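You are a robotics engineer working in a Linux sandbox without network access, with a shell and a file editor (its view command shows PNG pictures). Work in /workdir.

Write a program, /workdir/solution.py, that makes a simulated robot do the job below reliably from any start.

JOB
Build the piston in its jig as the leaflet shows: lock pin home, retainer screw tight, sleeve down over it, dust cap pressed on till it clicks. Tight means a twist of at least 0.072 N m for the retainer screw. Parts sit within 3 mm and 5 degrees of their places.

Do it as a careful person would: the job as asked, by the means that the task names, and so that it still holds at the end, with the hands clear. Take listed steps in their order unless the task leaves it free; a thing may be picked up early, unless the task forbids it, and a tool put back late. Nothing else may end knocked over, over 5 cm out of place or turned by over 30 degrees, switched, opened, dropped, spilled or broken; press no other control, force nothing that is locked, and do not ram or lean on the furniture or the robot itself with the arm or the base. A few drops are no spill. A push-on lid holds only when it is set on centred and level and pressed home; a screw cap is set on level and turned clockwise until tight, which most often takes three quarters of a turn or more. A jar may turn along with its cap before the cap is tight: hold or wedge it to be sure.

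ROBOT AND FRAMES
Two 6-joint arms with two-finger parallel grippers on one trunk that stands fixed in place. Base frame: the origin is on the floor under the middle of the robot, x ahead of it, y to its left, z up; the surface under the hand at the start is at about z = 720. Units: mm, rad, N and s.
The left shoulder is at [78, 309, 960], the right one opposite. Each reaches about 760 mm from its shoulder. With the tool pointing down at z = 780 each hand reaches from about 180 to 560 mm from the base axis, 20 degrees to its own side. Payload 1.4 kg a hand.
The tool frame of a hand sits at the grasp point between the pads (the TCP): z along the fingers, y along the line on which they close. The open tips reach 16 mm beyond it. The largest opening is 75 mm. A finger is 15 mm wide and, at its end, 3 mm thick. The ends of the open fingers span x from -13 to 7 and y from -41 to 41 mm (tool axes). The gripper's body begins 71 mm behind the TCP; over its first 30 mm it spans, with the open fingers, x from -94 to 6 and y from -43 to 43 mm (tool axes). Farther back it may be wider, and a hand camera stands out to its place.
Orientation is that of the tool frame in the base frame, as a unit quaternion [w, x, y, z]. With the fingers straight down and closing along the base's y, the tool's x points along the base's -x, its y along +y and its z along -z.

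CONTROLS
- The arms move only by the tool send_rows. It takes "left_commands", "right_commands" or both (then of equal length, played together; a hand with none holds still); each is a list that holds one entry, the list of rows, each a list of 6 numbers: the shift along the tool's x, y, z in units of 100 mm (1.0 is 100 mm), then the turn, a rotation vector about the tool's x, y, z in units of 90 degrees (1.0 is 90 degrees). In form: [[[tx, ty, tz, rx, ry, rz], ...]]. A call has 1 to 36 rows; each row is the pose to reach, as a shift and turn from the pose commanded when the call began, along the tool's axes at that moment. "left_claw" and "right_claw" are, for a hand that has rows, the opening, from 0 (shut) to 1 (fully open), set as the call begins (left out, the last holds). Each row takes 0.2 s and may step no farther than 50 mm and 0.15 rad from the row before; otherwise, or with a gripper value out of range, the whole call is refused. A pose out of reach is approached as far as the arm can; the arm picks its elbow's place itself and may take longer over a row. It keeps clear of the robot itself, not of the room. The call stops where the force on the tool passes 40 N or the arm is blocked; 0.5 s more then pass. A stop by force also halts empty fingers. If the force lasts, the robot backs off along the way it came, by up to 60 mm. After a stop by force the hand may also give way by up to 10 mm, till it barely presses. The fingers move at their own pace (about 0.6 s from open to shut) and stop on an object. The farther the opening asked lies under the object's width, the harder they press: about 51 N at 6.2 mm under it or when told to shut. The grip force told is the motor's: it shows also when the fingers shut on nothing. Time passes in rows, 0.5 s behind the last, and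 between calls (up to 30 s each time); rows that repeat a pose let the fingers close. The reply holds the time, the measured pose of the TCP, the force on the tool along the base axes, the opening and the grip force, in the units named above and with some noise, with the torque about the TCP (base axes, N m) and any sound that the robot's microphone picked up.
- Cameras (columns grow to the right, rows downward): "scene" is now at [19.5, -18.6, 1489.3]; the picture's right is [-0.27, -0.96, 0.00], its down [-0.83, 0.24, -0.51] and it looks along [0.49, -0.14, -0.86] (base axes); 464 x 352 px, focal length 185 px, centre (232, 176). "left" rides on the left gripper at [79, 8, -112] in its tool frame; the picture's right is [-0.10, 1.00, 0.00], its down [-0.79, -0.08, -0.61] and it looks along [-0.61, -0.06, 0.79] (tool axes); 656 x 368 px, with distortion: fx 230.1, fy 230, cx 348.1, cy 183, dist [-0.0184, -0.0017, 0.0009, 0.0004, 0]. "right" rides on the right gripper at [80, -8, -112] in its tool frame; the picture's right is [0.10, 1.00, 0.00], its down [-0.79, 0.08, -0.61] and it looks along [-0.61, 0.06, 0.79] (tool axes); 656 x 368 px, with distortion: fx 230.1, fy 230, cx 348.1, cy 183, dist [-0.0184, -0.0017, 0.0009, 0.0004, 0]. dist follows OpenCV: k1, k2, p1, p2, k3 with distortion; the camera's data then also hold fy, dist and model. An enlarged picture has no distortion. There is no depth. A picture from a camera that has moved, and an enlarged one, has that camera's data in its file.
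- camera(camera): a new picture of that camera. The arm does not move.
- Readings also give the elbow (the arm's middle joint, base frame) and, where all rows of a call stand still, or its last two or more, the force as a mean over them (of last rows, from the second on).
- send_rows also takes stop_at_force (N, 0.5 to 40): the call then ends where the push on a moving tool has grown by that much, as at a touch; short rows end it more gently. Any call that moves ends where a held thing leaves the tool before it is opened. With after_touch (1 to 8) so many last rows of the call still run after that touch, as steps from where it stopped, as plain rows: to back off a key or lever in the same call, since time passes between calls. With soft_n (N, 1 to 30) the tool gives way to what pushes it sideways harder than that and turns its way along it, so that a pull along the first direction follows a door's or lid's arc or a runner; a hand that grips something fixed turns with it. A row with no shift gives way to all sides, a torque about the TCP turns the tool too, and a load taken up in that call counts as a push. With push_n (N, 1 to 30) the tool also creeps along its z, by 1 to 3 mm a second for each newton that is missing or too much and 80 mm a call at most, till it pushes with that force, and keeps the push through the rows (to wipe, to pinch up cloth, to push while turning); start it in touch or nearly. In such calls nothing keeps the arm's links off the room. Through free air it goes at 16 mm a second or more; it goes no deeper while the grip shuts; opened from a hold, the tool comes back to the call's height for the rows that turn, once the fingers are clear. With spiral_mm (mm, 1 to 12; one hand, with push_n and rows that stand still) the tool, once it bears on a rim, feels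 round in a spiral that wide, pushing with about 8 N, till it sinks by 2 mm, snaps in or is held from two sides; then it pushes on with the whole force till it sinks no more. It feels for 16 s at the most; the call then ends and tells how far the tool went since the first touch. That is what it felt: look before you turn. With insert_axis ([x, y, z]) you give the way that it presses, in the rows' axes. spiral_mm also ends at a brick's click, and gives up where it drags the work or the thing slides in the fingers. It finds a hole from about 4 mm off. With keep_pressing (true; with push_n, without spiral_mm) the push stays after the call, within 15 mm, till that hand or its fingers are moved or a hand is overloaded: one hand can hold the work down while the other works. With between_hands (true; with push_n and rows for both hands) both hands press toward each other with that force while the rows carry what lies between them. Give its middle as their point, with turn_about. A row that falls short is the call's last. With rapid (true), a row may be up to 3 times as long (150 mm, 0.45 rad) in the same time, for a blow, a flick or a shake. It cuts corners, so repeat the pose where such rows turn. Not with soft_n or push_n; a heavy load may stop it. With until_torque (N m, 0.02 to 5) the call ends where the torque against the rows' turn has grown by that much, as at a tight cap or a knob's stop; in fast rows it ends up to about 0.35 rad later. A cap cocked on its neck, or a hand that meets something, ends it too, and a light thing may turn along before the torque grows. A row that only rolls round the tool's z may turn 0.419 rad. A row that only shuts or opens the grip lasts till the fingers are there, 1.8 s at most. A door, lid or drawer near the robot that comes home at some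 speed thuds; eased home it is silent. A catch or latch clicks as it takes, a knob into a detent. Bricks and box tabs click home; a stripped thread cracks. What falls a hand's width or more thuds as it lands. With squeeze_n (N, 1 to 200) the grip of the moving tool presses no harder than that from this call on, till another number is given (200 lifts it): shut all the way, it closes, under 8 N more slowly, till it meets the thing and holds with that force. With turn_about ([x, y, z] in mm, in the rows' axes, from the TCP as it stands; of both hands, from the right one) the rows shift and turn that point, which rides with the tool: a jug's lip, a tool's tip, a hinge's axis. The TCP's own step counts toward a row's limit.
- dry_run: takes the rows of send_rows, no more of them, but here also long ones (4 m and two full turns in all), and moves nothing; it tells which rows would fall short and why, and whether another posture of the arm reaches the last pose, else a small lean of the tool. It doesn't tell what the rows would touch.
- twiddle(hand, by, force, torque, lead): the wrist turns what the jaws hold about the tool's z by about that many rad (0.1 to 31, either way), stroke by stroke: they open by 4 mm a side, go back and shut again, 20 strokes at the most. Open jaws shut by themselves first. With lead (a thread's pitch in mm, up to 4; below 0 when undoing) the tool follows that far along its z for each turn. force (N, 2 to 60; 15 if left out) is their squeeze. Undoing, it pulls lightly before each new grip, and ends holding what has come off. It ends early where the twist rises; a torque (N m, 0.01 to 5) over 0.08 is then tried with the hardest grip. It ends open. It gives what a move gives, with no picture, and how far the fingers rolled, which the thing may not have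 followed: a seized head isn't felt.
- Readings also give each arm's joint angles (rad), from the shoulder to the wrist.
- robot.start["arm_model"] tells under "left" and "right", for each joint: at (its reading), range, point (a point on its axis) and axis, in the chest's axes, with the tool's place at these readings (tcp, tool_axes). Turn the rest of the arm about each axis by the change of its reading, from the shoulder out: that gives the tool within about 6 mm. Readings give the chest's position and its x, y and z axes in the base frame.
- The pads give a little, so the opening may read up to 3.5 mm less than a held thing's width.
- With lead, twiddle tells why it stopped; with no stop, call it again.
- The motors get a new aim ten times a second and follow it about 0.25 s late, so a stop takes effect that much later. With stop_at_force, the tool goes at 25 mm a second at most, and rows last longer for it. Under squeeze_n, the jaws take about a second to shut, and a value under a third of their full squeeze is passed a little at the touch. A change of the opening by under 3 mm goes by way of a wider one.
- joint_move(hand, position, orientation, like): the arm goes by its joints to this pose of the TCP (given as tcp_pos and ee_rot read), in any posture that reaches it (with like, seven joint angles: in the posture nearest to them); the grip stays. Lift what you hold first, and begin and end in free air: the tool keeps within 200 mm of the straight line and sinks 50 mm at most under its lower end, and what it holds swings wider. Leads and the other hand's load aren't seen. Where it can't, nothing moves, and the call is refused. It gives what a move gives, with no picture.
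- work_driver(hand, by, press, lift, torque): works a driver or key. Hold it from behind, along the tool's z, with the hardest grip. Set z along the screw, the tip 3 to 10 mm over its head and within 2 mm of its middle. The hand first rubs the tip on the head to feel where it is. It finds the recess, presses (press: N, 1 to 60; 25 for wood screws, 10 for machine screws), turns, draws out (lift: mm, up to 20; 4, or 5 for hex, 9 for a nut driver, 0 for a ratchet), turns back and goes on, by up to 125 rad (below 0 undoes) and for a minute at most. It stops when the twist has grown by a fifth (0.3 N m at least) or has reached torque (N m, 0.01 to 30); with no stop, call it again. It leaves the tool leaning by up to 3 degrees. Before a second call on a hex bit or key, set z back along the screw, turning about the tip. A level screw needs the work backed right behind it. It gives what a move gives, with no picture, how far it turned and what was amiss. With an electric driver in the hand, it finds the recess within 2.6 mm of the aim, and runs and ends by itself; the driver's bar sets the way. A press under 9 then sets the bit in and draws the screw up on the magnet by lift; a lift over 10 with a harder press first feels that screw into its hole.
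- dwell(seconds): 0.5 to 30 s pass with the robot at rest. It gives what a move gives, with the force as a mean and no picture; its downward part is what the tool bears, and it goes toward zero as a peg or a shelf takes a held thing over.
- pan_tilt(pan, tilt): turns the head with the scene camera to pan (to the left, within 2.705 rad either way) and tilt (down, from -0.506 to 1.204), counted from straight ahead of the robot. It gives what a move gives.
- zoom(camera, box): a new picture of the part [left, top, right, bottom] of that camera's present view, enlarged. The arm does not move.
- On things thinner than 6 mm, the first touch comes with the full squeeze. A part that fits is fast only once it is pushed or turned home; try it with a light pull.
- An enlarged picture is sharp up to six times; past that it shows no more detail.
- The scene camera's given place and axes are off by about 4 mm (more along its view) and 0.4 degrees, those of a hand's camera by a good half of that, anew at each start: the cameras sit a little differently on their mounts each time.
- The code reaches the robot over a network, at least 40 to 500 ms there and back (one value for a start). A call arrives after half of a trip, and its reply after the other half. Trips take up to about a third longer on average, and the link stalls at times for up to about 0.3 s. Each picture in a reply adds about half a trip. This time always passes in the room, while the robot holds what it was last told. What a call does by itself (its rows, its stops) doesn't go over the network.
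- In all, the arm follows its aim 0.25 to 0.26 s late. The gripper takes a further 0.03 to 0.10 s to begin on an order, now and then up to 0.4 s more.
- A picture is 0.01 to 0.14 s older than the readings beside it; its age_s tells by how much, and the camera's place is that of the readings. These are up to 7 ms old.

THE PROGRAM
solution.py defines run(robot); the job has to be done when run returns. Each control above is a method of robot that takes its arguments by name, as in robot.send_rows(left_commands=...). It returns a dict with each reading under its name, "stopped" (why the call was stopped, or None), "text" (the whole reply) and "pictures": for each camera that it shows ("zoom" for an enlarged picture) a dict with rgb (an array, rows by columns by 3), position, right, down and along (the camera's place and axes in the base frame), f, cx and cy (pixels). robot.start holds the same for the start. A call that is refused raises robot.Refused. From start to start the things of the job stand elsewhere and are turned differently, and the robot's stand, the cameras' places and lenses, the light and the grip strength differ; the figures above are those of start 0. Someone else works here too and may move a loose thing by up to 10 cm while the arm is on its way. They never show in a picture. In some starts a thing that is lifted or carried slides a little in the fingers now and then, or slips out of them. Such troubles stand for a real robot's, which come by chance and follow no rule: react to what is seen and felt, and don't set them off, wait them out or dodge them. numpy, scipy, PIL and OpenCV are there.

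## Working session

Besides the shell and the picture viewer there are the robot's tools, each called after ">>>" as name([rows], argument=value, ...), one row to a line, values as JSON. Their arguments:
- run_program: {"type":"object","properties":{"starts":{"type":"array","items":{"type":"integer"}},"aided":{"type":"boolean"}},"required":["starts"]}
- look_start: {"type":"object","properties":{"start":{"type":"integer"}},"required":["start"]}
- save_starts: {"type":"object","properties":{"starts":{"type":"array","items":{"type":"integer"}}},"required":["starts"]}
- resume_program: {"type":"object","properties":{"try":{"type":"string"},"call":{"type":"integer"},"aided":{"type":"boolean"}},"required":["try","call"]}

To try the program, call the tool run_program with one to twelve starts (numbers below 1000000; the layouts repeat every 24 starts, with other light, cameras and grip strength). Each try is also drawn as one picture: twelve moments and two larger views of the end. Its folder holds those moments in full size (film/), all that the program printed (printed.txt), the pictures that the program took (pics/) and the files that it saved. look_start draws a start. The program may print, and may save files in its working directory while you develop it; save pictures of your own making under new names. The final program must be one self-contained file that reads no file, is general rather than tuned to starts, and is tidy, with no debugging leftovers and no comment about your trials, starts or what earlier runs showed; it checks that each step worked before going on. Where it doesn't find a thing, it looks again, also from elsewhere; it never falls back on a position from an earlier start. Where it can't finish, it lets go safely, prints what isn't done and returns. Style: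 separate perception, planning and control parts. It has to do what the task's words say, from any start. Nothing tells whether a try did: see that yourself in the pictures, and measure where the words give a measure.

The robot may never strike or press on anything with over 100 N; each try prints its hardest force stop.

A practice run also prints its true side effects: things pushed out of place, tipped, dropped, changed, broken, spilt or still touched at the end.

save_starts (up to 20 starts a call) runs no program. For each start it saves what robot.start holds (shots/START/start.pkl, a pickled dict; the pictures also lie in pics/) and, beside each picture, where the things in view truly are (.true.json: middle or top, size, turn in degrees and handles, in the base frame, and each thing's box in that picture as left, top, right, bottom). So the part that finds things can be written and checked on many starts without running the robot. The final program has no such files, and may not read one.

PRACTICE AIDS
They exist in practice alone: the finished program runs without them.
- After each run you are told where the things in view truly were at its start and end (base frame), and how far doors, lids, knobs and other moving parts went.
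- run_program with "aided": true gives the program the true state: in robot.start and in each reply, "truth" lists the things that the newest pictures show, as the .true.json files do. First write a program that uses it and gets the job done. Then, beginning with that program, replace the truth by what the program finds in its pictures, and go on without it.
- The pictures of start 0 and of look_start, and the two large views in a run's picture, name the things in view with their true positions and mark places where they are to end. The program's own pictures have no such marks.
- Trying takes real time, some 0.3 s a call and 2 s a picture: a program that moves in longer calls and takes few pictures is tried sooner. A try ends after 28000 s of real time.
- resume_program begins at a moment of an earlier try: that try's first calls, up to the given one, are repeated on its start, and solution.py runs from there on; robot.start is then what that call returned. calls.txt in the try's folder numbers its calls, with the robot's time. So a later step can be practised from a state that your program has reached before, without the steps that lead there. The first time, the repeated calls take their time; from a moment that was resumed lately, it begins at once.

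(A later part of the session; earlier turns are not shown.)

```bash
cd /workdir; cat src/00_head.py src/10_geometry.py src/20_shapes.py src/21_things.py
```

```text
"""Builds the sleeved piston in its jig, in the order of the leaflet.

The file has five parts: geometry, models, perception, planning and control; the job itself comes last.
Lengths are in mm and angles in rad. The world frame is the base frame, set true on the jig.
"""
import functools
import itertools

import cv2
import numpy as np
from scipy.sparse.csgraph import dijkstra
from scipy.spatial import ConvexHull
from scipy.spatial.transform import Rotation


class Trouble(Exception):
    """A step did not work and may be tried again."""
# ======================================================================================================
# Geometry
# ======================================================================================================

X, Y, Z = np.eye(3)
CROSS = np.array([np.cross(np.eye(3), axis).ravel() for axis in (X, Y, Z)])
DEG = np.pi / 180
norm = np.linalg.norm


def unit(v):
    v = np.asarray(v, float)
    return v / np.maximum(norm(v, axis=-1, keepdims=True), 1e-12)


def wrap(angle):
    return (angle + np.pi) % (2 * np.pi) - np.pi


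def bearing(v):
    return np.arctan2(v[..., 1], v[..., 0])


def rotation(vector):
    vector = np.asarray(vector, float)
    angle = norm(vector, axis=-1)[..., None, None]
    K = (unit(vector) @ CROSS).reshape(vector.shape[:-1] + (3, 3))
    return np.eye(3) + np.sin(angle) * K + (1 - np.cos(angle)) * K @ K


def rotation_vector(R):
    return Rotation.from_matrix(R.reshape(-1, 3, 3)).as_rotvec().reshape(R.shape[:-1])


def frame(R=np.eye(3), p=(0, 0, 0)):
    """A pose, or a stack of poses, as 4 x 4 matrices."""
    R, p = np.asarray(R, float), np.asarray(p, float)
    T = np.zeros(np.broadcast_shapes(R.shape[:-2], p.shape[:-1]) + (4, 4))
    T[..., :3, :3], T[..., :3, 3], T[..., 3, 3] = R, p, 1
    return T


def shift(p):
    return frame(p=p)


def spin(axis, angle):
    return frame(rotation(np.multiply.outer(angle, axis)))


def inv(T):
    R = np.swapaxes(T[..., :3, :3], -1, -2)
    return frame(R, -(R @ T[..., :3, 3:])[..., 0])


def place(T, points):
    """The points, given in the frame T, in the frame that T is given in."""
    points = np.asarray(points, float)
    origin = T[..., :3, 3] if points.ndim == 1 else T[..., None, :3, 3]
    return points @ np.swapaxes(T[..., :3, :3], -1, -2) + origin


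def twist(x):
    x = np.asarray(x, float)
    return frame(rotation(x[..., 3:]), x[..., :3])


def untwist(T):
    return np.concatenate([T[..., :3, 3], rotation_vector(T[..., :3, :3])], -1)


def adjoint(T):
    """Carries a small twist from the frame T into the frame that T is given in."""
    R = T[:3, :3]
    return np.block([[R, np.cross(T[:3, 3], R.T).T], [np.zeros((3, 3)), R]])


def turn_between(a, b):
    axis = np.cross(a, b)
    return rotation(unit(axis) * np.arctan2(norm(axis), np.dot(a, b)))


def angle_between(a, b):
    return np.arccos(np.clip(np.sum(unit(a) * unit(b), -1), -1, 1))


def between(A, B, count):
    """Poses on the straight way from A to B, both included."""
    t = np.linspace(0, 1, count + 1)[:, None]
    turn = rotation_vector(B[:3, :3] @ A[:3, :3].T)
    return frame(rotation(t * turn) @ A[:3, :3], A[:3, 3] + t * (B[:3, 3] - A[:3, 3]))


DOWN = spin(Y, np.pi)


def leaning(heading, tilt):
    """A tool with level jaws: straight down, then leaned by tilt toward heading, away from its camera."""
    return spin(Z, heading) @ spin(Y, -np.asarray(tilt)) @ DOWN


def grid(*axes):
    """All combinations of the values, one array for each axis."""
    return [a.ravel() for a in np.meshgrid(*axes, indexing="ij")]
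# ======================================================================================================
# Models
# ======================================================================================================

HERE = np.eye(4)
ALONG_X = spin(Y, np.pi / 2)


def ring(radius, z, count, arc=(0, 2 * np.pi)):
    a = arc[0] + (arc[1] - arc[0]) * (np.arange(count) + 0.5) / count
    return np.c_[radius * np.cos(a), radius * np.sin(a), np.full(count, z)]


def spaced(a, b, gap):
    count = max(2, round(norm(np.subtract(b, a)) / gap))
    return np.linspace(a, b, 2 * count + 1)[1::2]


class Hull:
    """A convex body that blocks the view."""

    def __init__(self, corners, shrink=0.35):
        self.corners = np.asarray(corners, float)
        planes = np.unique(ConvexHull(self.corners).equations.round(5), axis=0)
        self.normals, self.offsets = planes[:, :3], planes[:, 3] + shrink

    def hides(self, eye, points):
        a, b = self.normals @ eye + self.offsets, points @ self.normals.T + self.offsets
        t = a / np.where(abs(a - b) < 1e-9, 1e-9, a - b)
        enters, leaves = np.where((a > 0) & (b <= 0), t, 0).max(1), np.where((a <= 0) & (b > 0), t, 1).min(1)
        return (enters < leaves) & ~((a > 0) & (b > 0)).any(1)


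class Prism:
    """A box whose upright edges are rounded, up to a cylinder; it is what the hands keep clear of."""

    def __init__(self, pose, half, corner=0.0):
        self.pose, self.half, self.corner = pose, np.asarray(half, float), corner

    def moved(self, T):
        return Prism(T @ self.pose, self.half, self.corner)

    def distance(self, points):
        out = abs((points - self.pose[:3, 3]) @ self.pose[:3, :3]) - self.half + [self.corner, self.corner, 0]
        side = norm(np.maximum(out[..., :2], 0), axis=-1) + np.minimum(out[..., :2].max(-1), 0) - self.corner
        return np.hypot(np.maximum(side, 0), np.maximum(out[..., 2], 0)) + np.minimum(np.maximum(side, out[..., 2]), 0)


class Shape:
    """The edges, coloured surfaces and solid bodies of a thing, in its own frame."""

    def __init__(self, gap=2.0):
        self.gap = gap
        self.edge_rows = np.zeros((0, 7))
        self.spots, self.spot_colours = np.zeros((0, 3)), []
        self.skin = np.zeros((0, 3))
        self.walls, self.hulls, self.prisms = [], [], []

    def edge(self, points, ways, weight):
        if weight:
            self.edge_rows = np.vstack([self.edge_rows, np.c_[points, ways, np.full(len(points), weight)]])

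    def line(self, a, b, weight=1.0):
        points = spaced(a, b, self.gap)
        self.edge(points, np.tile(unit(np.subtract(b, a)), (len(points), 1)), weight)

    def circle(self, radius, z, weight=1.0, T=HERE, arc=(0, 2 * np.pi)):
        points = ring(radius, z, max(10, round(radius * (arc[1] - arc[0]) / self.gap)), arc)
        self.edge(place(T, points), unit(np.cross(Z, points)) @ T[:3, :3].T, weight)

    def paint(self, colour, points):
        if colour:
            self.spots = np.vstack([self.spots, points])
            self.spot_colours += [colour] * len(points)

    def drum(self, radius, bottom, top, colour=None, rims=(1, 1), T=HERE, bore=0.0, opaque=True):
        self.circle(radius, bottom, rims[0], T)
        self.circle(radius, top, rims[1], T)
        self.walls.append((radius, spaced(bottom, top, self.gap), T))
        rims = np.vstack([ring(radius, bottom, 24), ring(radius, top, 24)])
        if opaque:
            self.hulls.append(Hull(place(T, rims)))
        self.prisms.append(Prism(T @ shift((bottom + top) / 2 * Z), [radius, radius, (top - bottom) / 2], radius))
        count = max(6, round(radius / self.gap))
        side = np.vstack([ring(radius, z, count) for z in spaced(bottom, top, 5 * self.gap)])
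        ends = [ring(r, z, count) for r in spaced(bore, radius, 5 * self.gap) for z in (bottom, top)]
        self.paint(colour, place(T, np.vstack([side] + ends * opaque)))
        self.skin = np.vstack([self.skin, place(T, np.vstack([rims[::2], side[::2]]))])

    def block(self, low, high, colour=None, corner=0.0, weights=(1, 1, 1)):
        """weights: of the lower, the upright and the upper edges."""
        low, high = np.array(low, float), np.array(high, float)
        corners = np.array(list(itertools.product(*zip(low, high))))
        for a, b in itertools.combinations(corners, 2):
            if np.count_nonzero(a - b) == 1:
                trim = unit(b - a) * max(corner, 1) * (a[2] == b[2])
                self.line(a + trim, b - trim, weights[1 if a[2] != b[2] else 0 if a[2] == low[2] else 2])
        self.hulls.append(Hull(corners))
        self.prisms.append(Prism(shift((low + high) / 2), (high - low) / 2, corner))
        steps = np.array(list(itertools.product([0, 0.2, 0.5, 0.8, 1], repeat=3)))
        self.paint(colour, low + steps[(steps % 1 == 0).sum(1) == 1] * (high - low))
        self.skin = np.vstack([self.skin, low + steps[(steps % 1 == 0).sum(1) > 1] * (high - low)])

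    def edges(self, eye):
        """Rows of point, direction and weight, with the outlines of the round bodies as seen from eye."""
        rows = [self.edge_rows]
        for radius, heights, T in self.walls:
            local = (eye - T[:3, 3]) @ T[:3, :3]
            away = max(np.hypot(local[0], local[1]), 1e-6)
            for a in bearing(local) + np.array([-1, 1]) * np.arccos(min(1, radius / away)):
                points = place(T, [radius * np.cos(a), radius * np.sin(a), 0]) + heights[:, None] * T[:3, 2]
                rows.append(np.c_[points, np.tile(np.r_[T[:3, 2], away > 1.05 * radius], (len(points), 1))])
        return np.vstack(rows)

    def hides(self, eye, points):
        hidden = np.zeros(len(points), bool)
        for hull in self.hulls:
            hidden |= hull.hides(eye, points)
        return hidden
TABLE = 720.0
PEDESTALS = {"seal": -25.0, "retainer": 55.0}


def jig_shape():
    """From the foot of the post; the pin's hole faces -x and the slot runs along y."""
    s = Shape(3.0)
    s.block([-62.5, -65.5, 0], [50.6, 65.5, 10.1], "orange", 6, (0.3, 0, 1))
    s.block([-30.84, -34.96, 10.1], [30.84, 34.96, 57.7], "blue")
    for x in (-59.8, -48):
        s.line([x, -33, 10.1], [x, 33, 10.1])
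    for y in (-33, 33):
        s.line([-59.8, y, 10.1], [-48, y, 10.1])
    for radius in (9.17, 5.36):
        s.circle(radius, -30.84, 1.5, shift(33.5 * Z) @ ALONG_X)
    s.drum(23.75, 57.7, 80, rims=(0, 0))
    for middle, z in itertools.product((0, np.pi), (57.7, 80)):
        s.circle(23.75, z, arc=(middle - 1.15, middle + 1.15))
    for x in (-7.74, 7.74):
        s.line([x, -19, 80], [x, 19, 80])
    return s


def rod_shape(disc=23.55, thick=7.1, boss=8.1, top=12.1, drop=46.3, eye=19.4, half=6.1, race=13.3, hub=8.0,
              bore=5.85, wide=9.9, narrow=5.7, bend=8.0, web=4.1, tap=2.7):
    """From the underside of the disc, z toward the boss, x along the eye's bore."""
    s = Shape()
    s.drum(disc, 0, thick, "metal", bore=8)
    s.drum(boss, thick, top, rims=(0.5, 1))
    s.circle(tap, top)
    E = shift(-drop * Z) @ ALONG_X
    s.drum(eye, -half, half, "metal", T=E, bore=6)
    for x in (-half, half):
        for radius, weight in ((race, 1), (hub, 1), (bore, 0.5)):
            s.circle(radius, x, weight, E)
    side = [(wide, 0), (wide, -bend), (narrow, 18.5 - drop)]
    for x, y in itertools.product((-web, web), (-1, 1)):
        for (y0, z0), (y1, z1) in zip(side, side[1:]):
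            s.line([x, y * y0, z0], [x, y * y1, z1])
    s.hulls.append(Hull([[x, y * w, z] for x in (-web, web) for y in (-1, 1) for w, z in side]))
    s.prisms.append(Prism(shift(-14 * Z), [web, wide, 14]))
    return s


def pin_shape(shaft=5.05, length=57.0, point=4.1, knob=11.4, back=23.3, chamfer=1.6, face=10.05):
    """From the knob's shoulder, z toward the point."""
    s = Shape(1.6)
    s.drum(shaft, 0, length - 1.2, "metal", rims=(0.5, 0))
    s.circle(point, length)
    s.drum(knob, chamfer - back, -chamfer, "red", rims=(0.6, 0.6))
    s.circle(face, -back)
    s.circle(face, 0)
    return s


def seal_shape(outer=24.4, inner=23.0, height=7.0, hole=9.2, floor=2.4, foot=24.3):
    s = Shape()
    s.drum(outer, 0, height, "brown", rims=(0, 1), opaque=False)
    s.circle(foot, 0)
    s.circle(inner, height, 0.5)
    s.circle(hole, floor)
    s.hulls.append(Hull(np.vstack([ring(outer, 0, 24), ring(outer, floor, 24)])))
    s.paint("brown", np.vstack([ring(r, floor, 16) for r in (13, 19)]))
    return s


def retainer_shape(radius=22.35, low=0.5, high=7.25, top=7.9, groove=13.0, hole=3.75):
    s = Shape()
    s.drum(radius, low, high, "grey", bore=5)
    s.circle(groove, top, 0.7)
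    s.circle(hole, top, 2)
    return s


def screw_shape(shank=2.42, length=11.4, head=4.4, rim=3.0, crown=3.64, top=3.95, recess=2.8):
    """From the underside of the head, z toward the recess."""
    s = Shape(0.7)
    s.drum(shank, -length, 0, "metal", rims=(1, 0))
    s.drum(head, 0, rim, "metal")
    s.circle(crown, top, 0.5)
    s.circle(recess, top, 0.5)
    return s


def sleeve_shape(body=27.8, flange=29.6, height=52.2, under=48.7, mouth=27.1):
    s = Shape(2.5)
    s.drum(body, 0, under, "dark", rims=(1, 0), bore=25)
    s.drum(flange, under, height, rims=(0.5, 1))
    s.circle(mouth, height)
    return s


def cap_shape(brim=29.9, under=4.8, upper=6.4, knob=10.9, shoulder=17.2, crown=9.35, top=19.0, plug=24.5):
    s = Shape()
    s.drum(plug, 0, under, rims=(0.5, 0))
    s.drum(brim, under, upper, "red", bore=10)
    s.drum(knob, upper, shoulder, "red", rims=(0.5, 0.7))
    s.circle(crown, top, 0.5)
    return s


def board_shape(long=95.0, wide=45.0, thick=12.0):
    s = Shape(5.0)
    s.block([-long, -wide, 0], [long, wide, thick], "white", 6, (0.3, 0, 1))
    s.prisms += [Prism(shift([x, 0, 16]), [17, 17, 5], 17) for x in PEDESTALS.values()]
    return s


def stand_shape(deep=35.0, wide=52.5, height=70.0):
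    """The block that holds the driver."""
    s = Shape(4.0)
    s.block([-deep, -wide, 0], [deep, wide, height], "dark", weights=(1, 0.6, 1))
    return s


def fork_shape(half=36.0, thick=5.5, post=17.2, height=75.0):
    s = Shape(4.0)
    s.block([-half, -half, 0], [half, half, thick], "dark", 2, (1, 0, 0.6))
    s.drum(post, thick, height, "dark", rims=(0.3, 0.6))
    return s


def rest_shape(long=41.0, wide=22.0, thick=3.0):
    s = Shape(4.0)
    s.block([-long, -wide, 0], [long, wide, thick], "dark", 2, (1, 0, 0.6))
    s.prisms.append(Prism(shift(8 * Z), [long - 5, 14, 8]))
    return s


def driver_shape(deep=21.0, wide=21.0, low=99.5, top=208.0, fillet=7.3, panel=12.6, panel_low=114.3, panel_top=177.6,
                 nose=14.1, chin=82.1, neck=74.0, collar=6.8, bit=3.2, taper=6.0):
    """From the point of the bit, z up the body; the way bar runs along x."""
    s = Shape(2.5)
    inner = np.array(list(itertools.product((fillet - deep, deep - fillet), (fillet - wide, wide - fillet),
                                            (low + fillet, top - fillet))))
    ball = unit(list(itertools.product((0, 0.45, 1), repeat=3))[1:]) * fillet
    s.hulls.append(Hull(np.vstack([c + ball * np.sign(c - inner.mean(0)) for c in inner]), 0.1))
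    for a, b in itertools.combinations(inner, 2):
        if np.count_nonzero(a - b) == 1:
            s.walls.append((fillet, spaced(0, norm(b - a), s.gap), frame(turn_between(Z, unit(b - a)), a)))
    s.prisms += [Prism(shift((low + top) / 2 * Z), [deep, wide, (top - low) / 2], fillet),
                 Prism(shift(90 * Z), [27, 4, 5])]
    s.paint("yellow", [[x * deep, y, z] for x in (-1, 1) for y in (-12, 0, 12) for z in spaced(low, top, 15)])
    s.paint("yellow", [[x, y * wide, z] for x in (-15, 15) for y in (-1, 1) for z in spaced(low, top, 15)])
    s.skin = np.array([[x * deep, y * wide, z] for x in (-1, 1) for y in (-1, 1) for z in np.linspace(low, top, 6)])
    for y in (-wide, wide):
        corners = [[-panel, y, panel_low], [panel, y, panel_low], [panel, y, panel_top], [-panel, y, panel_top]]
        for a, b in zip(corners, np.roll(corners, 1, 0)):
            s.line(a, b, 1.5)
    s.drum(nose, chin, low, rims=(0.3, 0))
    s.hulls.append(Hull(np.vstack([ring(nose, chin, 16), ring(collar, neck, 16)])))
    s.circle(collar, neck, 0.5)
    s.drum(bit, taper, neck, rims=(0, 0))
    s.skin = np.vstack([s.skin, [0, 0, 0]])
    return s


@functools.lru_cache(None)
def hand_shape(opening):
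    """The fingers and the gripper's body in the tool's frame; the fingers' straight side faces the hand's camera."""
    s = Shape(1.5)
    front, back, tip, knee = 6.6, -5.8, 16.0, -10.7
    for side in (-1, 1):
        def at(x, out, z):
            return [x, side * (opening / 2 + out), z]

        s.line(at(front, 0.3, tip), at(front, 2.3, tip), 3)
        s.line(at(front - 1.5, 0, tip), at(back + 1, 0, tip), 2)
        s.line(at(back - 2, 0, tip - 2), at(-45, 1, -33))
        s.line(at(front, 2.8, tip - 1), at(front, 7.5, knee))
        s.line(at(front, 7.5, knee), at(front, 19.9, -40))
        end = ((front, tip, 2.6), (back, tip, 2.6), (-28, knee, 3), (front, knee, 7.5))
        root = ((front, knee, 7.5), (-28, knee, 3), (-80, -71, 9), (front, -40, 19.9), (front, -71, 27))
        s.hulls.append(Hull([at(x, out, z) for x, z, wide in end for out in (0, wide)]))
        s.hulls.append(Hull([at(x, out, z) for x, z, wide in root for out in (1, wide)]))
    s.hulls.append(Hull(list(itertools.product((-94, 6), (-43, 43), (-71, -101)))))
    s.skin = s.edge_rows[:, :3]
    return s
```

```bash
cd /workdir; cat src/22_kinematics.py src/23_parts.py src/24_arm_model.py
```

```text
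class Kinematics:
    """One arm as its motors know it. Angles count from the posture with the upper arm up and the tool down."""

    JOINTS = [0, 1, 3, 4, 5, 6]
    REST = np.array([0, 0, 1, 1, 1, 0]) * np.pi / 2
    AXES = np.array([Z, Y, Y, Y, X, Z])

    def __init__(self, model, chest):
        at, span, points, axes = (np.array(model[k])[self.JOINTS] for k in ("at", "range", "point", "axis"))
        T = chest
        for i in range(6):
            axis, point = unit(axes[i]), points[i].copy()
            axes[i], points[i] = T[:3, :3] @ axis, place(T, point)
            T = T @ shift(point) @ spin(axis, self.REST[i] - at[i]) @ shift(-point)
        self.sign = np.sign(np.sum(axes * self.AXES, 1))
        self.low, self.high = np.sort(self.sign[:, None] * (span - self.REST[:, None]), 1).T
        wrist = np.array([points[5, 0], 0, points[4, 2]])
        self.base = points[0] * [1, 1, 0]
        self.links = np.diff([self.base, *points[1:4], wrist], axis=0) * [1, 0, 1]
        self.reach = (place(T, model["tcp"]) - wrist) * [-1, 0, -1]

    def from_readings(self, joints):
        return self.sign * (np.array(joints)[self.JOINTS] - self.REST)

    def to_readings(self, q):
        return np.insert(self.sign * q + self.REST, 2, 0).tolist()

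    def chain(self, q):
        """The tool's pose, and each joint's axis and a point on it; q may be a stack of postures."""
        q = np.asarray(q, float)
        R, p = np.eye(3), self.base + np.zeros(q.shape[:-1] + (3,))
        axes, points = [], []
        for i in range(6):
            R = R @ rotation(q[..., i, None] * self.AXES[i])
            axes.append(R @ self.AXES[i])
            points.append(p)
            if i < 4:
                p = p + R @ self.links[i]
        R = R @ DOWN[:3, :3]
        return frame(R, p + R @ self.reach), np.stack(axes, -2), np.stack(points, -2)

    def pose(self, q):
        return self.chain(q)[0]

    def jacobian(self, q, point=(0, 0, 0)):
        """Shift of a point of the tool and turn of the tool (rows) for a turn of each joint (columns)."""
        T, axes, points = self.chain(q)
        return np.vstack([np.cross(axes, place(T, point) - points).T, axes.T])

    def solve(self, T):
        """The posture for a pose or for a stack of poses; NaN where the arm is too short."""
        R = T[..., :3, :3]
        wrist = T[..., :3, 3] - R @ self.reach - self.base
        swing = bearing(wrist)
        R = rotation(-swing[..., None] * Z) @ R @ DOWN[:3, :3]
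        pitch = np.arctan2(R[..., 0, 2], R[..., 2, 2])
        yaw, roll = -np.arcsin(np.clip(R[..., 1, 2], -1, 1)), np.arctan2(R[..., 1, 0], R[..., 1, 1])
        shoulder, upper, fore, neck = self.links[:, 2] + 1j * self.links[:, 0]
        span = wrist[..., 2] + 1j * norm(wrist[..., :2], axis=-1) - shoulder - neck * np.exp(1j * pitch)
        cosine = (abs(span) ** 2 - abs(upper) ** 2 - abs(fore) ** 2) / (2 * abs(upper * fore))
        elbow = np.arccos(np.where(abs(cosine) < 1, cosine, np.nan)) - np.angle(fore / upper)
        with np.errstate(invalid="ignore"):
            lift = np.angle(span / (upper + fore * np.exp(1j * elbow)))
        return np.stack([swing, lift, elbow, wrap(pitch - lift - elbow), yaw, roll], -1)

    def slack(self, q):
        """How far a posture keeps from the joints' ends, from a stretched elbow and from a locked wrist."""
        low = np.maximum(self.low, [-2.2, -9, -1.2, -9, -1.35, -9])
        high = np.minimum(self.high, [2.2, 9, 9, 9, 1.35, 9])
        return np.nan_to_num(np.minimum(q - low, high - q).min(-1), nan=-1)

    def nearest(self, q, T, weights=(12, 12, 12, 1200, 1200, 1200), trust=1500):
        """Joint angles refined by a reading of the tool's pose, which is finer than their own."""
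        A, weights = self.pose(q), np.array(weights)
        miss = np.r_[T[:3, 3] - A[:3, 3], rotation_vector(T[:3, :3] @ A[:3, :3].T)] * weights
        J = self.jacobian(q) * weights[:, None]
        return q + np.linalg.solve(J.T @ J + np.eye(6) * trust ** 2, J.T @ miss)
class Kind:
    """What is known beforehand of a thing: its shape, its telling colour and the ways it can lie on the table."""

    def __init__(self, shape, colour, rests=(HERE,), turns=1, least=0.3):
        self.shape, self.colour, self.rests, self.least = shape, colour, rests, least
        self.turns = turns
        low, high = shape.skin.min(0), shape.skin.max(0)
        self.middle = (low + high) / 2
        self.stable = [rest for rest in rests if place(rest, shape.skin)[:, 2].min() < 2][:2]
        self.radius = norm(shape.skin - self.middle, axis=1).max()

    def lying(self, rest, spot, headings):
        """Poses of the thing in that rest, with its middle over the spot."""
        middle = place(rest, self.middle) * [1, 1, 0]
        return shift([spot[0], spot[1], TABLE]) @ spin(Z, np.asarray(headings, float)) @ shift(-middle) @ rest

    def headings(self, rest):
        """The headings that have to be tried to find it in that rest; turns is its symmetry, 0 for a round thing."""
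        if abs(rest[2, 2]) < 0.99:
            return np.arange(24) * np.pi / 12
        return np.arange(-180, 180, 8 * self.turns) * DEG / self.turns if self.turns else np.zeros(1)


def on_side(height, rise, roll=0.0):
    return shift(height * Z) @ spin(Y, (90 - rise) * DEG) @ spin(Z, roll * DEG)


KINDS = {
    "jig": Kind(jig_shape(), "orange", least=0.4),
    "stand": Kind(stand_shape(), "dark", turns=2),
    "driver": Kind(driver_shape(), "yellow", [shift(18 * Z)], turns=2, least=0.2),
    "board": Kind(board_shape(), "white", turns=2),
    "fork": Kind(fork_shape(), "dark", turns=4),
    "rest": Kind(rest_shape(), "dark", turns=2),
    "cap": Kind(cap_shape(), "red", turns=0),
    "sleeve": Kind(sleeve_shape(), "dark", turns=0, least=0.22),
    "seal": Kind(seal_shape(), "brown", [shift(22 * Z), HERE], turns=0),
    "retainer": Kind(retainer_shape(), "grey", [shift(21 * Z), HERE], turns=0),
    "pin": Kind(pin_shape(), "red", [on_side(11.2, -6)], turns=0, least=0.2),
    "rod": Kind(rod_shape(), "metal", [on_side(23.5, 4.5, 90), on_side(22.8, 15), on_side(23.2, 9, 45),
                                       on_side(23.2, 9, -45)], turns=2, least=0.2),
    "screw": Kind(screw_shape(), "metal", [shift(11.7 * Z), on_side(4.35, 10)], turns=0, least=0.15),
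}


def by_corner(low, tilts=range(-20, 51, 5)):
    """Grasps from above on an upright round thing, with the fingers' lowest corner at the height low."""
    tilts = np.array(tilts) * DEG
    aside = np.maximum(0.5, 6.2 * (1 - abs(tilts) / (45 * DEG))) * np.where(tilts < 0, 1, -1)
    corner = np.outer(np.where(tilts < 0, -5.8, 6.6), X) + 16 * Z
    return shift(np.outer(aside, X) + low * Z) @ leaning(0, tilts) @ shift(-corner)


def by_pad(height, pad, tilts):
    """Grasps that put a point of the pads on the thing's axis at that height."""
    return shift(height * Z) @ leaning(0, np.array(tilts) * DEG) @ shift(-np.array(pad, float))


def by_ends(height, away):
    """Grasps with the jaws along the thing's axis and the fingertips so far away from it."""
    return shift(height * Z) @ spin(X, np.array([-90, 90]) * DEG) @ shift([-0.4, 0, -16 - away])


class Hold:
    """One way to hold a part: the tool's poses in the part's frame, turned about its axis; alike ones share a key."""

    def __init__(self, width, grasps, turns=range(0, 360, 10), round_part=True, seats=True):
        self.width, self.seats = width, seats
        index, turns = grid(np.arange(len(grasps)), np.array(turns))
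        self.grasps = spin(Z, turns * DEG) @ grasps[index]
        self.alike = index * 360 + (0 if round_part else turns % 180)

    def least_alike(self, cost):
        """For each grasp, the least cost among the grasps that differ from it only by the part's symmetry."""
        least = np.empty_like(cost)
        for key in np.unique(self.alike):
            least[..., self.alike == key] = cost[..., self.alike == key].min(-1, keepdims=True)
        return least


class Part:
    """How a thing is held, and how it goes into its seat on the thing named on.

    tip is the point that goes in first, entry how far before the seat that happens, short how far before the seat
    the fingers let go, and clearance how exactly the tip has to be aimed.
    """

    def __init__(self, name, holds, on, seat, tip, entry, short=0.0, clearance=0.5, force=0.0, squeeze=200):
        self.name, self.holds, self.on, self.seat = name, holds, on, seat
        self.tip, self.entry, self.short, self.clearance = tip * Z, entry, short, clearance
        self.force, self.squeeze = force, squeeze
        self.inward = Z if tip > 0 else -Z

    def before(self, seat, distance):
        return seat @ shift(-distance * self.inward)


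ALL_ROUND = range(-180, 180, 10)
SIDEWAYS = [*range(-140, -44, 10), *range(49, 141, 7)]
ROD_HOLDS = [Hold(47.1, by_pad(3.5, (1, 0, 9), [*range(-130, -39, 10), *range(0, 137, 8)]), round_part=False),
             Hold(12.2, by_pad(-46.3, (0, 0, 4), ALL_ROUND), (90, 270), False, False),
             Hold(38.8, by_pad(-46.3, (0.5, 0, 11), ALL_ROUND), (0, 180), False, False),
             Hold(7.1, by_ends(3.55, 12), round_part=False, seats=False)]
PIN_HOLDS = [Hold(22.8, by_pad(-13.5, (0.5, 0, 10.5), SIDEWAYS)), Hold(23.3, by_ends(-11.65, 5.8), seats=False)]
SCREW_HOLDS = [Hold(8.8, by_corner(-2.0))]
DRIVER_HOLDS = [Hold(42.0, by_pad(150, (-4, 0, -4), range(20, 76, 5)))]
PARTS = {part.name: part for part in (
    Part("rod", ROD_HOLDS, "jig", shift(80 * Z), -65.7, 65.7, short=6.0, clearance=0.6),
    Part("pin", PIN_HOLDS, "jig", shift([-30.84, 0, 33.5]) @ ALONG_X, 57.0, 57.0, short=22.0),
    Part("seal", [Hold(48.8, by_corner(0.8))], "rod", shift(7.1 * Z), 0.0, 5.0, clearance=0.45, squeeze=25),
    Part("retainer", [Hold(44.7, by_corner(3.4))], "seal", shift(2.4 * Z), 0.0, 4.6, 0.6, clearance=0.4, squeeze=25),
    Part("screw", SCREW_HOLDS, "retainer", shift(7.9 * Z), -11.4, 11.4, short=6.0, squeeze=25),
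    Part("driver", DRIVER_HOLDS, "screw", shift(1.5 * Z), 0.0, 2.5, clearance=0.4),
    Part("sleeve", [Hold(59.2, by_corner(38.0))], "jig", shift(57.7 * Z), 0.0, 36.4, clearance=0.45),
    Part("cap", [Hold(21.8, by_corner(7.6))], "sleeve", shift(47.4 * Z), 0.0, 4.8, clearance=0.8),
)}


class Bench:
    """Where the things are believed to be."""

    def __init__(self):
        self.poses = {}
        self.shapes = {name: kind.shape for name, kind in KINDS.items()}

    def add(self, name, shape, T):
        self.shapes[name], self.poses[name] = shape, T

    def middle(self, name):
        return place(self.poses[name], KINDS[name].middle)

    def things(self, but=()):
        return [(self.shapes[name], T) for name, T in self.poses.items() if name not in but]

    def prisms(self, but=()):
        return [prism.moved(T) for shape, T in self.things(but) for prism in shape.prisms]

    def turn_board(self):
        """The board looks alike from both ends; what stands on its pedestals tells them apart."""
        for name, x in PEDESTALS.items():
            if name in self.poses and "board" in self.poses:
                if norm(place(inv(self.poses["board"]), self.poses[name][:3, 3]) - [-x, 0, 22]) < 8:
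                    self.poses["board"] = self.poses["board"] @ spin(Z, np.pi)
def hand_balls(opening):
    """Balls (x, y, z, radius) that cover a hand, in the tool's frame; the fingertips are covered closely."""
    balls = [[x, y, -88, 24] for x in (-76, -44, -12) for y in (-26, 26)]
    balls += [[-44, 0, z, 36] for z in (-115, -145)] + [[80, 0, -115, 19], [48, 0, -122, 11], [18, 0, -128, 11]]
    for side in (-1, 1):
        finger = [[x, 1.3, 14.7, 1.3] for x in (5.3, -0.5, -5.5)] + [[x, 1.9, 9, 1.9] for x in (4.7, -3, -10.5)]
        finger += [[x, 2.6, 2, 2.6] for x in (4, -6, -15)] + [[x, 3.5, -7, 3.5] for x in (3, -9, -21)]
        finger += [[x, 5.5, -18, 5.5] for x in (1, -14, -28)] + [[x, 8, -33, 8] for x in (-1, -19, -37)]
        finger += [[x, 11, -56, 12] for x in (-5, -28, -52)] + [[-72, 7, -64, 9]]
        balls += [[x, side * (opening / 2 + y), z, r] for x, y, z, r in finger]
    return np.array(balls, float)


class ArmModel:
    """Where an arm truly is for given readings. Its errors are learned from the hand's pictures of the jig."""

    SLACK = np.array([0.15, 0.08, 0, 0, 0.09, 0.09]) * DEG
    SAG = np.array([0, 0, 0, 1, 1, 1]) * 5.8e-3 * DEG
    SPREAD = np.r_[np.array([1, 1, 1.2, 2.5, 2.5, 2.5]) * DEG, [15] * 3, [DEG] * 3, [2] * 3, [0.5 * DEG] * 3]
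    SCATTER = np.array([0.06, 0.06, 0.06, 0.1, 0.1, 0.1]) * DEG
    WEIGHT_AT = np.array([-35.0, 0, -110])

    def __init__(self, kinematics, mount):
        self.kinematics, self.mount = kinematics, mount
        self.errors = np.zeros(18)
        self.trim = np.zeros(6)
        self.sights = []

    def chain(self, q, errors=None):
        """The true pose of the tool, and each joint's axis and a point on it."""
        errors = self.errors + np.r_[self.trim, np.zeros(12)] if errors is None else errors
        T, axes, points = self.kinematics.chain(q)
        lever = np.sum(axes * np.cross(Z, place(T, self.WEIGHT_AT)[..., None, :] - points), -1)
        T, axes, points = self.kinematics.chain(q + errors[:6] + self.SAG * lever)
        base = shift(400 * X + 800 * Z) @ twist(errors[6:12]) @ shift(-400 * X - 800 * Z)
        return base @ T @ twist(errors[12:]), axes, place(base, points)

    def tool(self, q):
        return self.chain(q)[0]

    def solve(self, T, rounds=3):
        """The posture that truly brings the tool to a pose, or to each of a stack of poses; NaN if out of reach."""
        q = self.kinematics.solve(T)
        guess = np.where(np.isnan(q), [0, 1, -1, -0.5, 0, 0], q)
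        for _ in range(rounds):
            q = self.kinematics.solve(T @ inv(self.tool(guess)) @ self.kinematics.pose(guess))
            guess = np.where(np.isnan(q), guess, q)
        return q

    def balls(self, q, opening, extra=np.zeros((0, 4))):
        """Centres and radii of the balls that cover the arm, its hand and what that holds."""
        T, axes, points = self.chain(q)
        shoulder, elbow, wrist, neck = (points[..., i, :] for i in (1, 2, 3, 4))
        bend = elbow + 60 * unit(np.cross(wrist - elbow, axes[..., 2, :]))
        arm = [(shoulder + t * (elbow - shoulder), 58) for t in (0.3, 0.65, 1)]
        arm += [(bend + t * (wrist - bend), r) for t, r in ((0.15, 60), (0.4, 45), (0.6, 42), (0.8, 42), (1, 45))]
        arm += [(neck, 45), (neck + 55 * axes[..., 4, :], 48)]
        hand = np.vstack([hand_balls(opening), extra])
        centres = np.concatenate([np.stack([c for c, _ in arm], -2), place(T, hand[:, :3])], -2)
        return centres, np.r_[[r for _, r in arm], hand[:, 3]]

    def motion(self, q, point):
        """Shift of a point of the room that rides with the tool, and the tool's turn, for a turn of each joint."""
        return self.kinematics.jacobian(q, place(inv(self.tool(q)), point))

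    def doubt(self, q, point, scale=1.0):
        """Covariance of that shift and turn, as the joints' play leaves it."""
        J = self.motion(q, point) * self.SCATTER
        return (J @ J.T + np.diag([0.15] * 3 + [0.0003] * 3) ** 2) * scale ** 2

    def learn(self, q, camera, jig, information):
        """Takes in a camera pose that was measured on the jig, with the information on the jig's apparent pose."""
        covariance = np.linalg.inv(information + 1e-4 * np.eye(6)) + self.doubt(q, jig[:3, 3])
        self.sights.append((q, inv(camera) @ jig, np.linalg.cholesky(np.linalg.inv(covariance)).T))
        postures, seen, roots = (np.array(column) for column in zip(*self.sights))

        def misses(errors):
            off = untwist(inv(jig) @ self.chain(postures, errors)[0] @ self.mount @ seen)
            return (roots @ off[..., None])[..., 0]

        weights = np.ones((len(postures), 1))
        for _ in range(5):
            miss = misses(self.errors)
            J = np.array([((misses(self.errors + 1e-3 * step) - miss) * weights).ravel() for step in np.diag(self.SPREAD)]).T * 1e3
            pull = J.T @ (miss * weights).ravel() + self.errors / self.SPREAD
            self.errors = self.errors - self.SPREAD * np.linalg.solve(J.T @ J + np.eye(18), pull)
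            weights = (1 + (misses(self.errors) ** 2).mean(1, keepdims=True) / 6) ** -0.5
        self.trim = np.zeros(6)
        return np.sqrt((misses(self.errors) ** 2).mean(1))

    def set_true(self, q, T):
        """Trims the joints' errors so that this posture gives that pose of the tool."""
        for _ in range(2):
            A = self.tool(q)
            miss = np.r_[T[:3, 3] - A[:3, 3], rotation_vector(T[:3, :3] @ A[:3, :3].T)]
            weights = np.repeat([10, 500], 3)
            J = self.kinematics.jacobian(q) * weights[:, None]
            self.trim = self.trim + np.linalg.solve(J.T @ J + 1e4 * np.eye(6), J.T @ (miss * weights))
```

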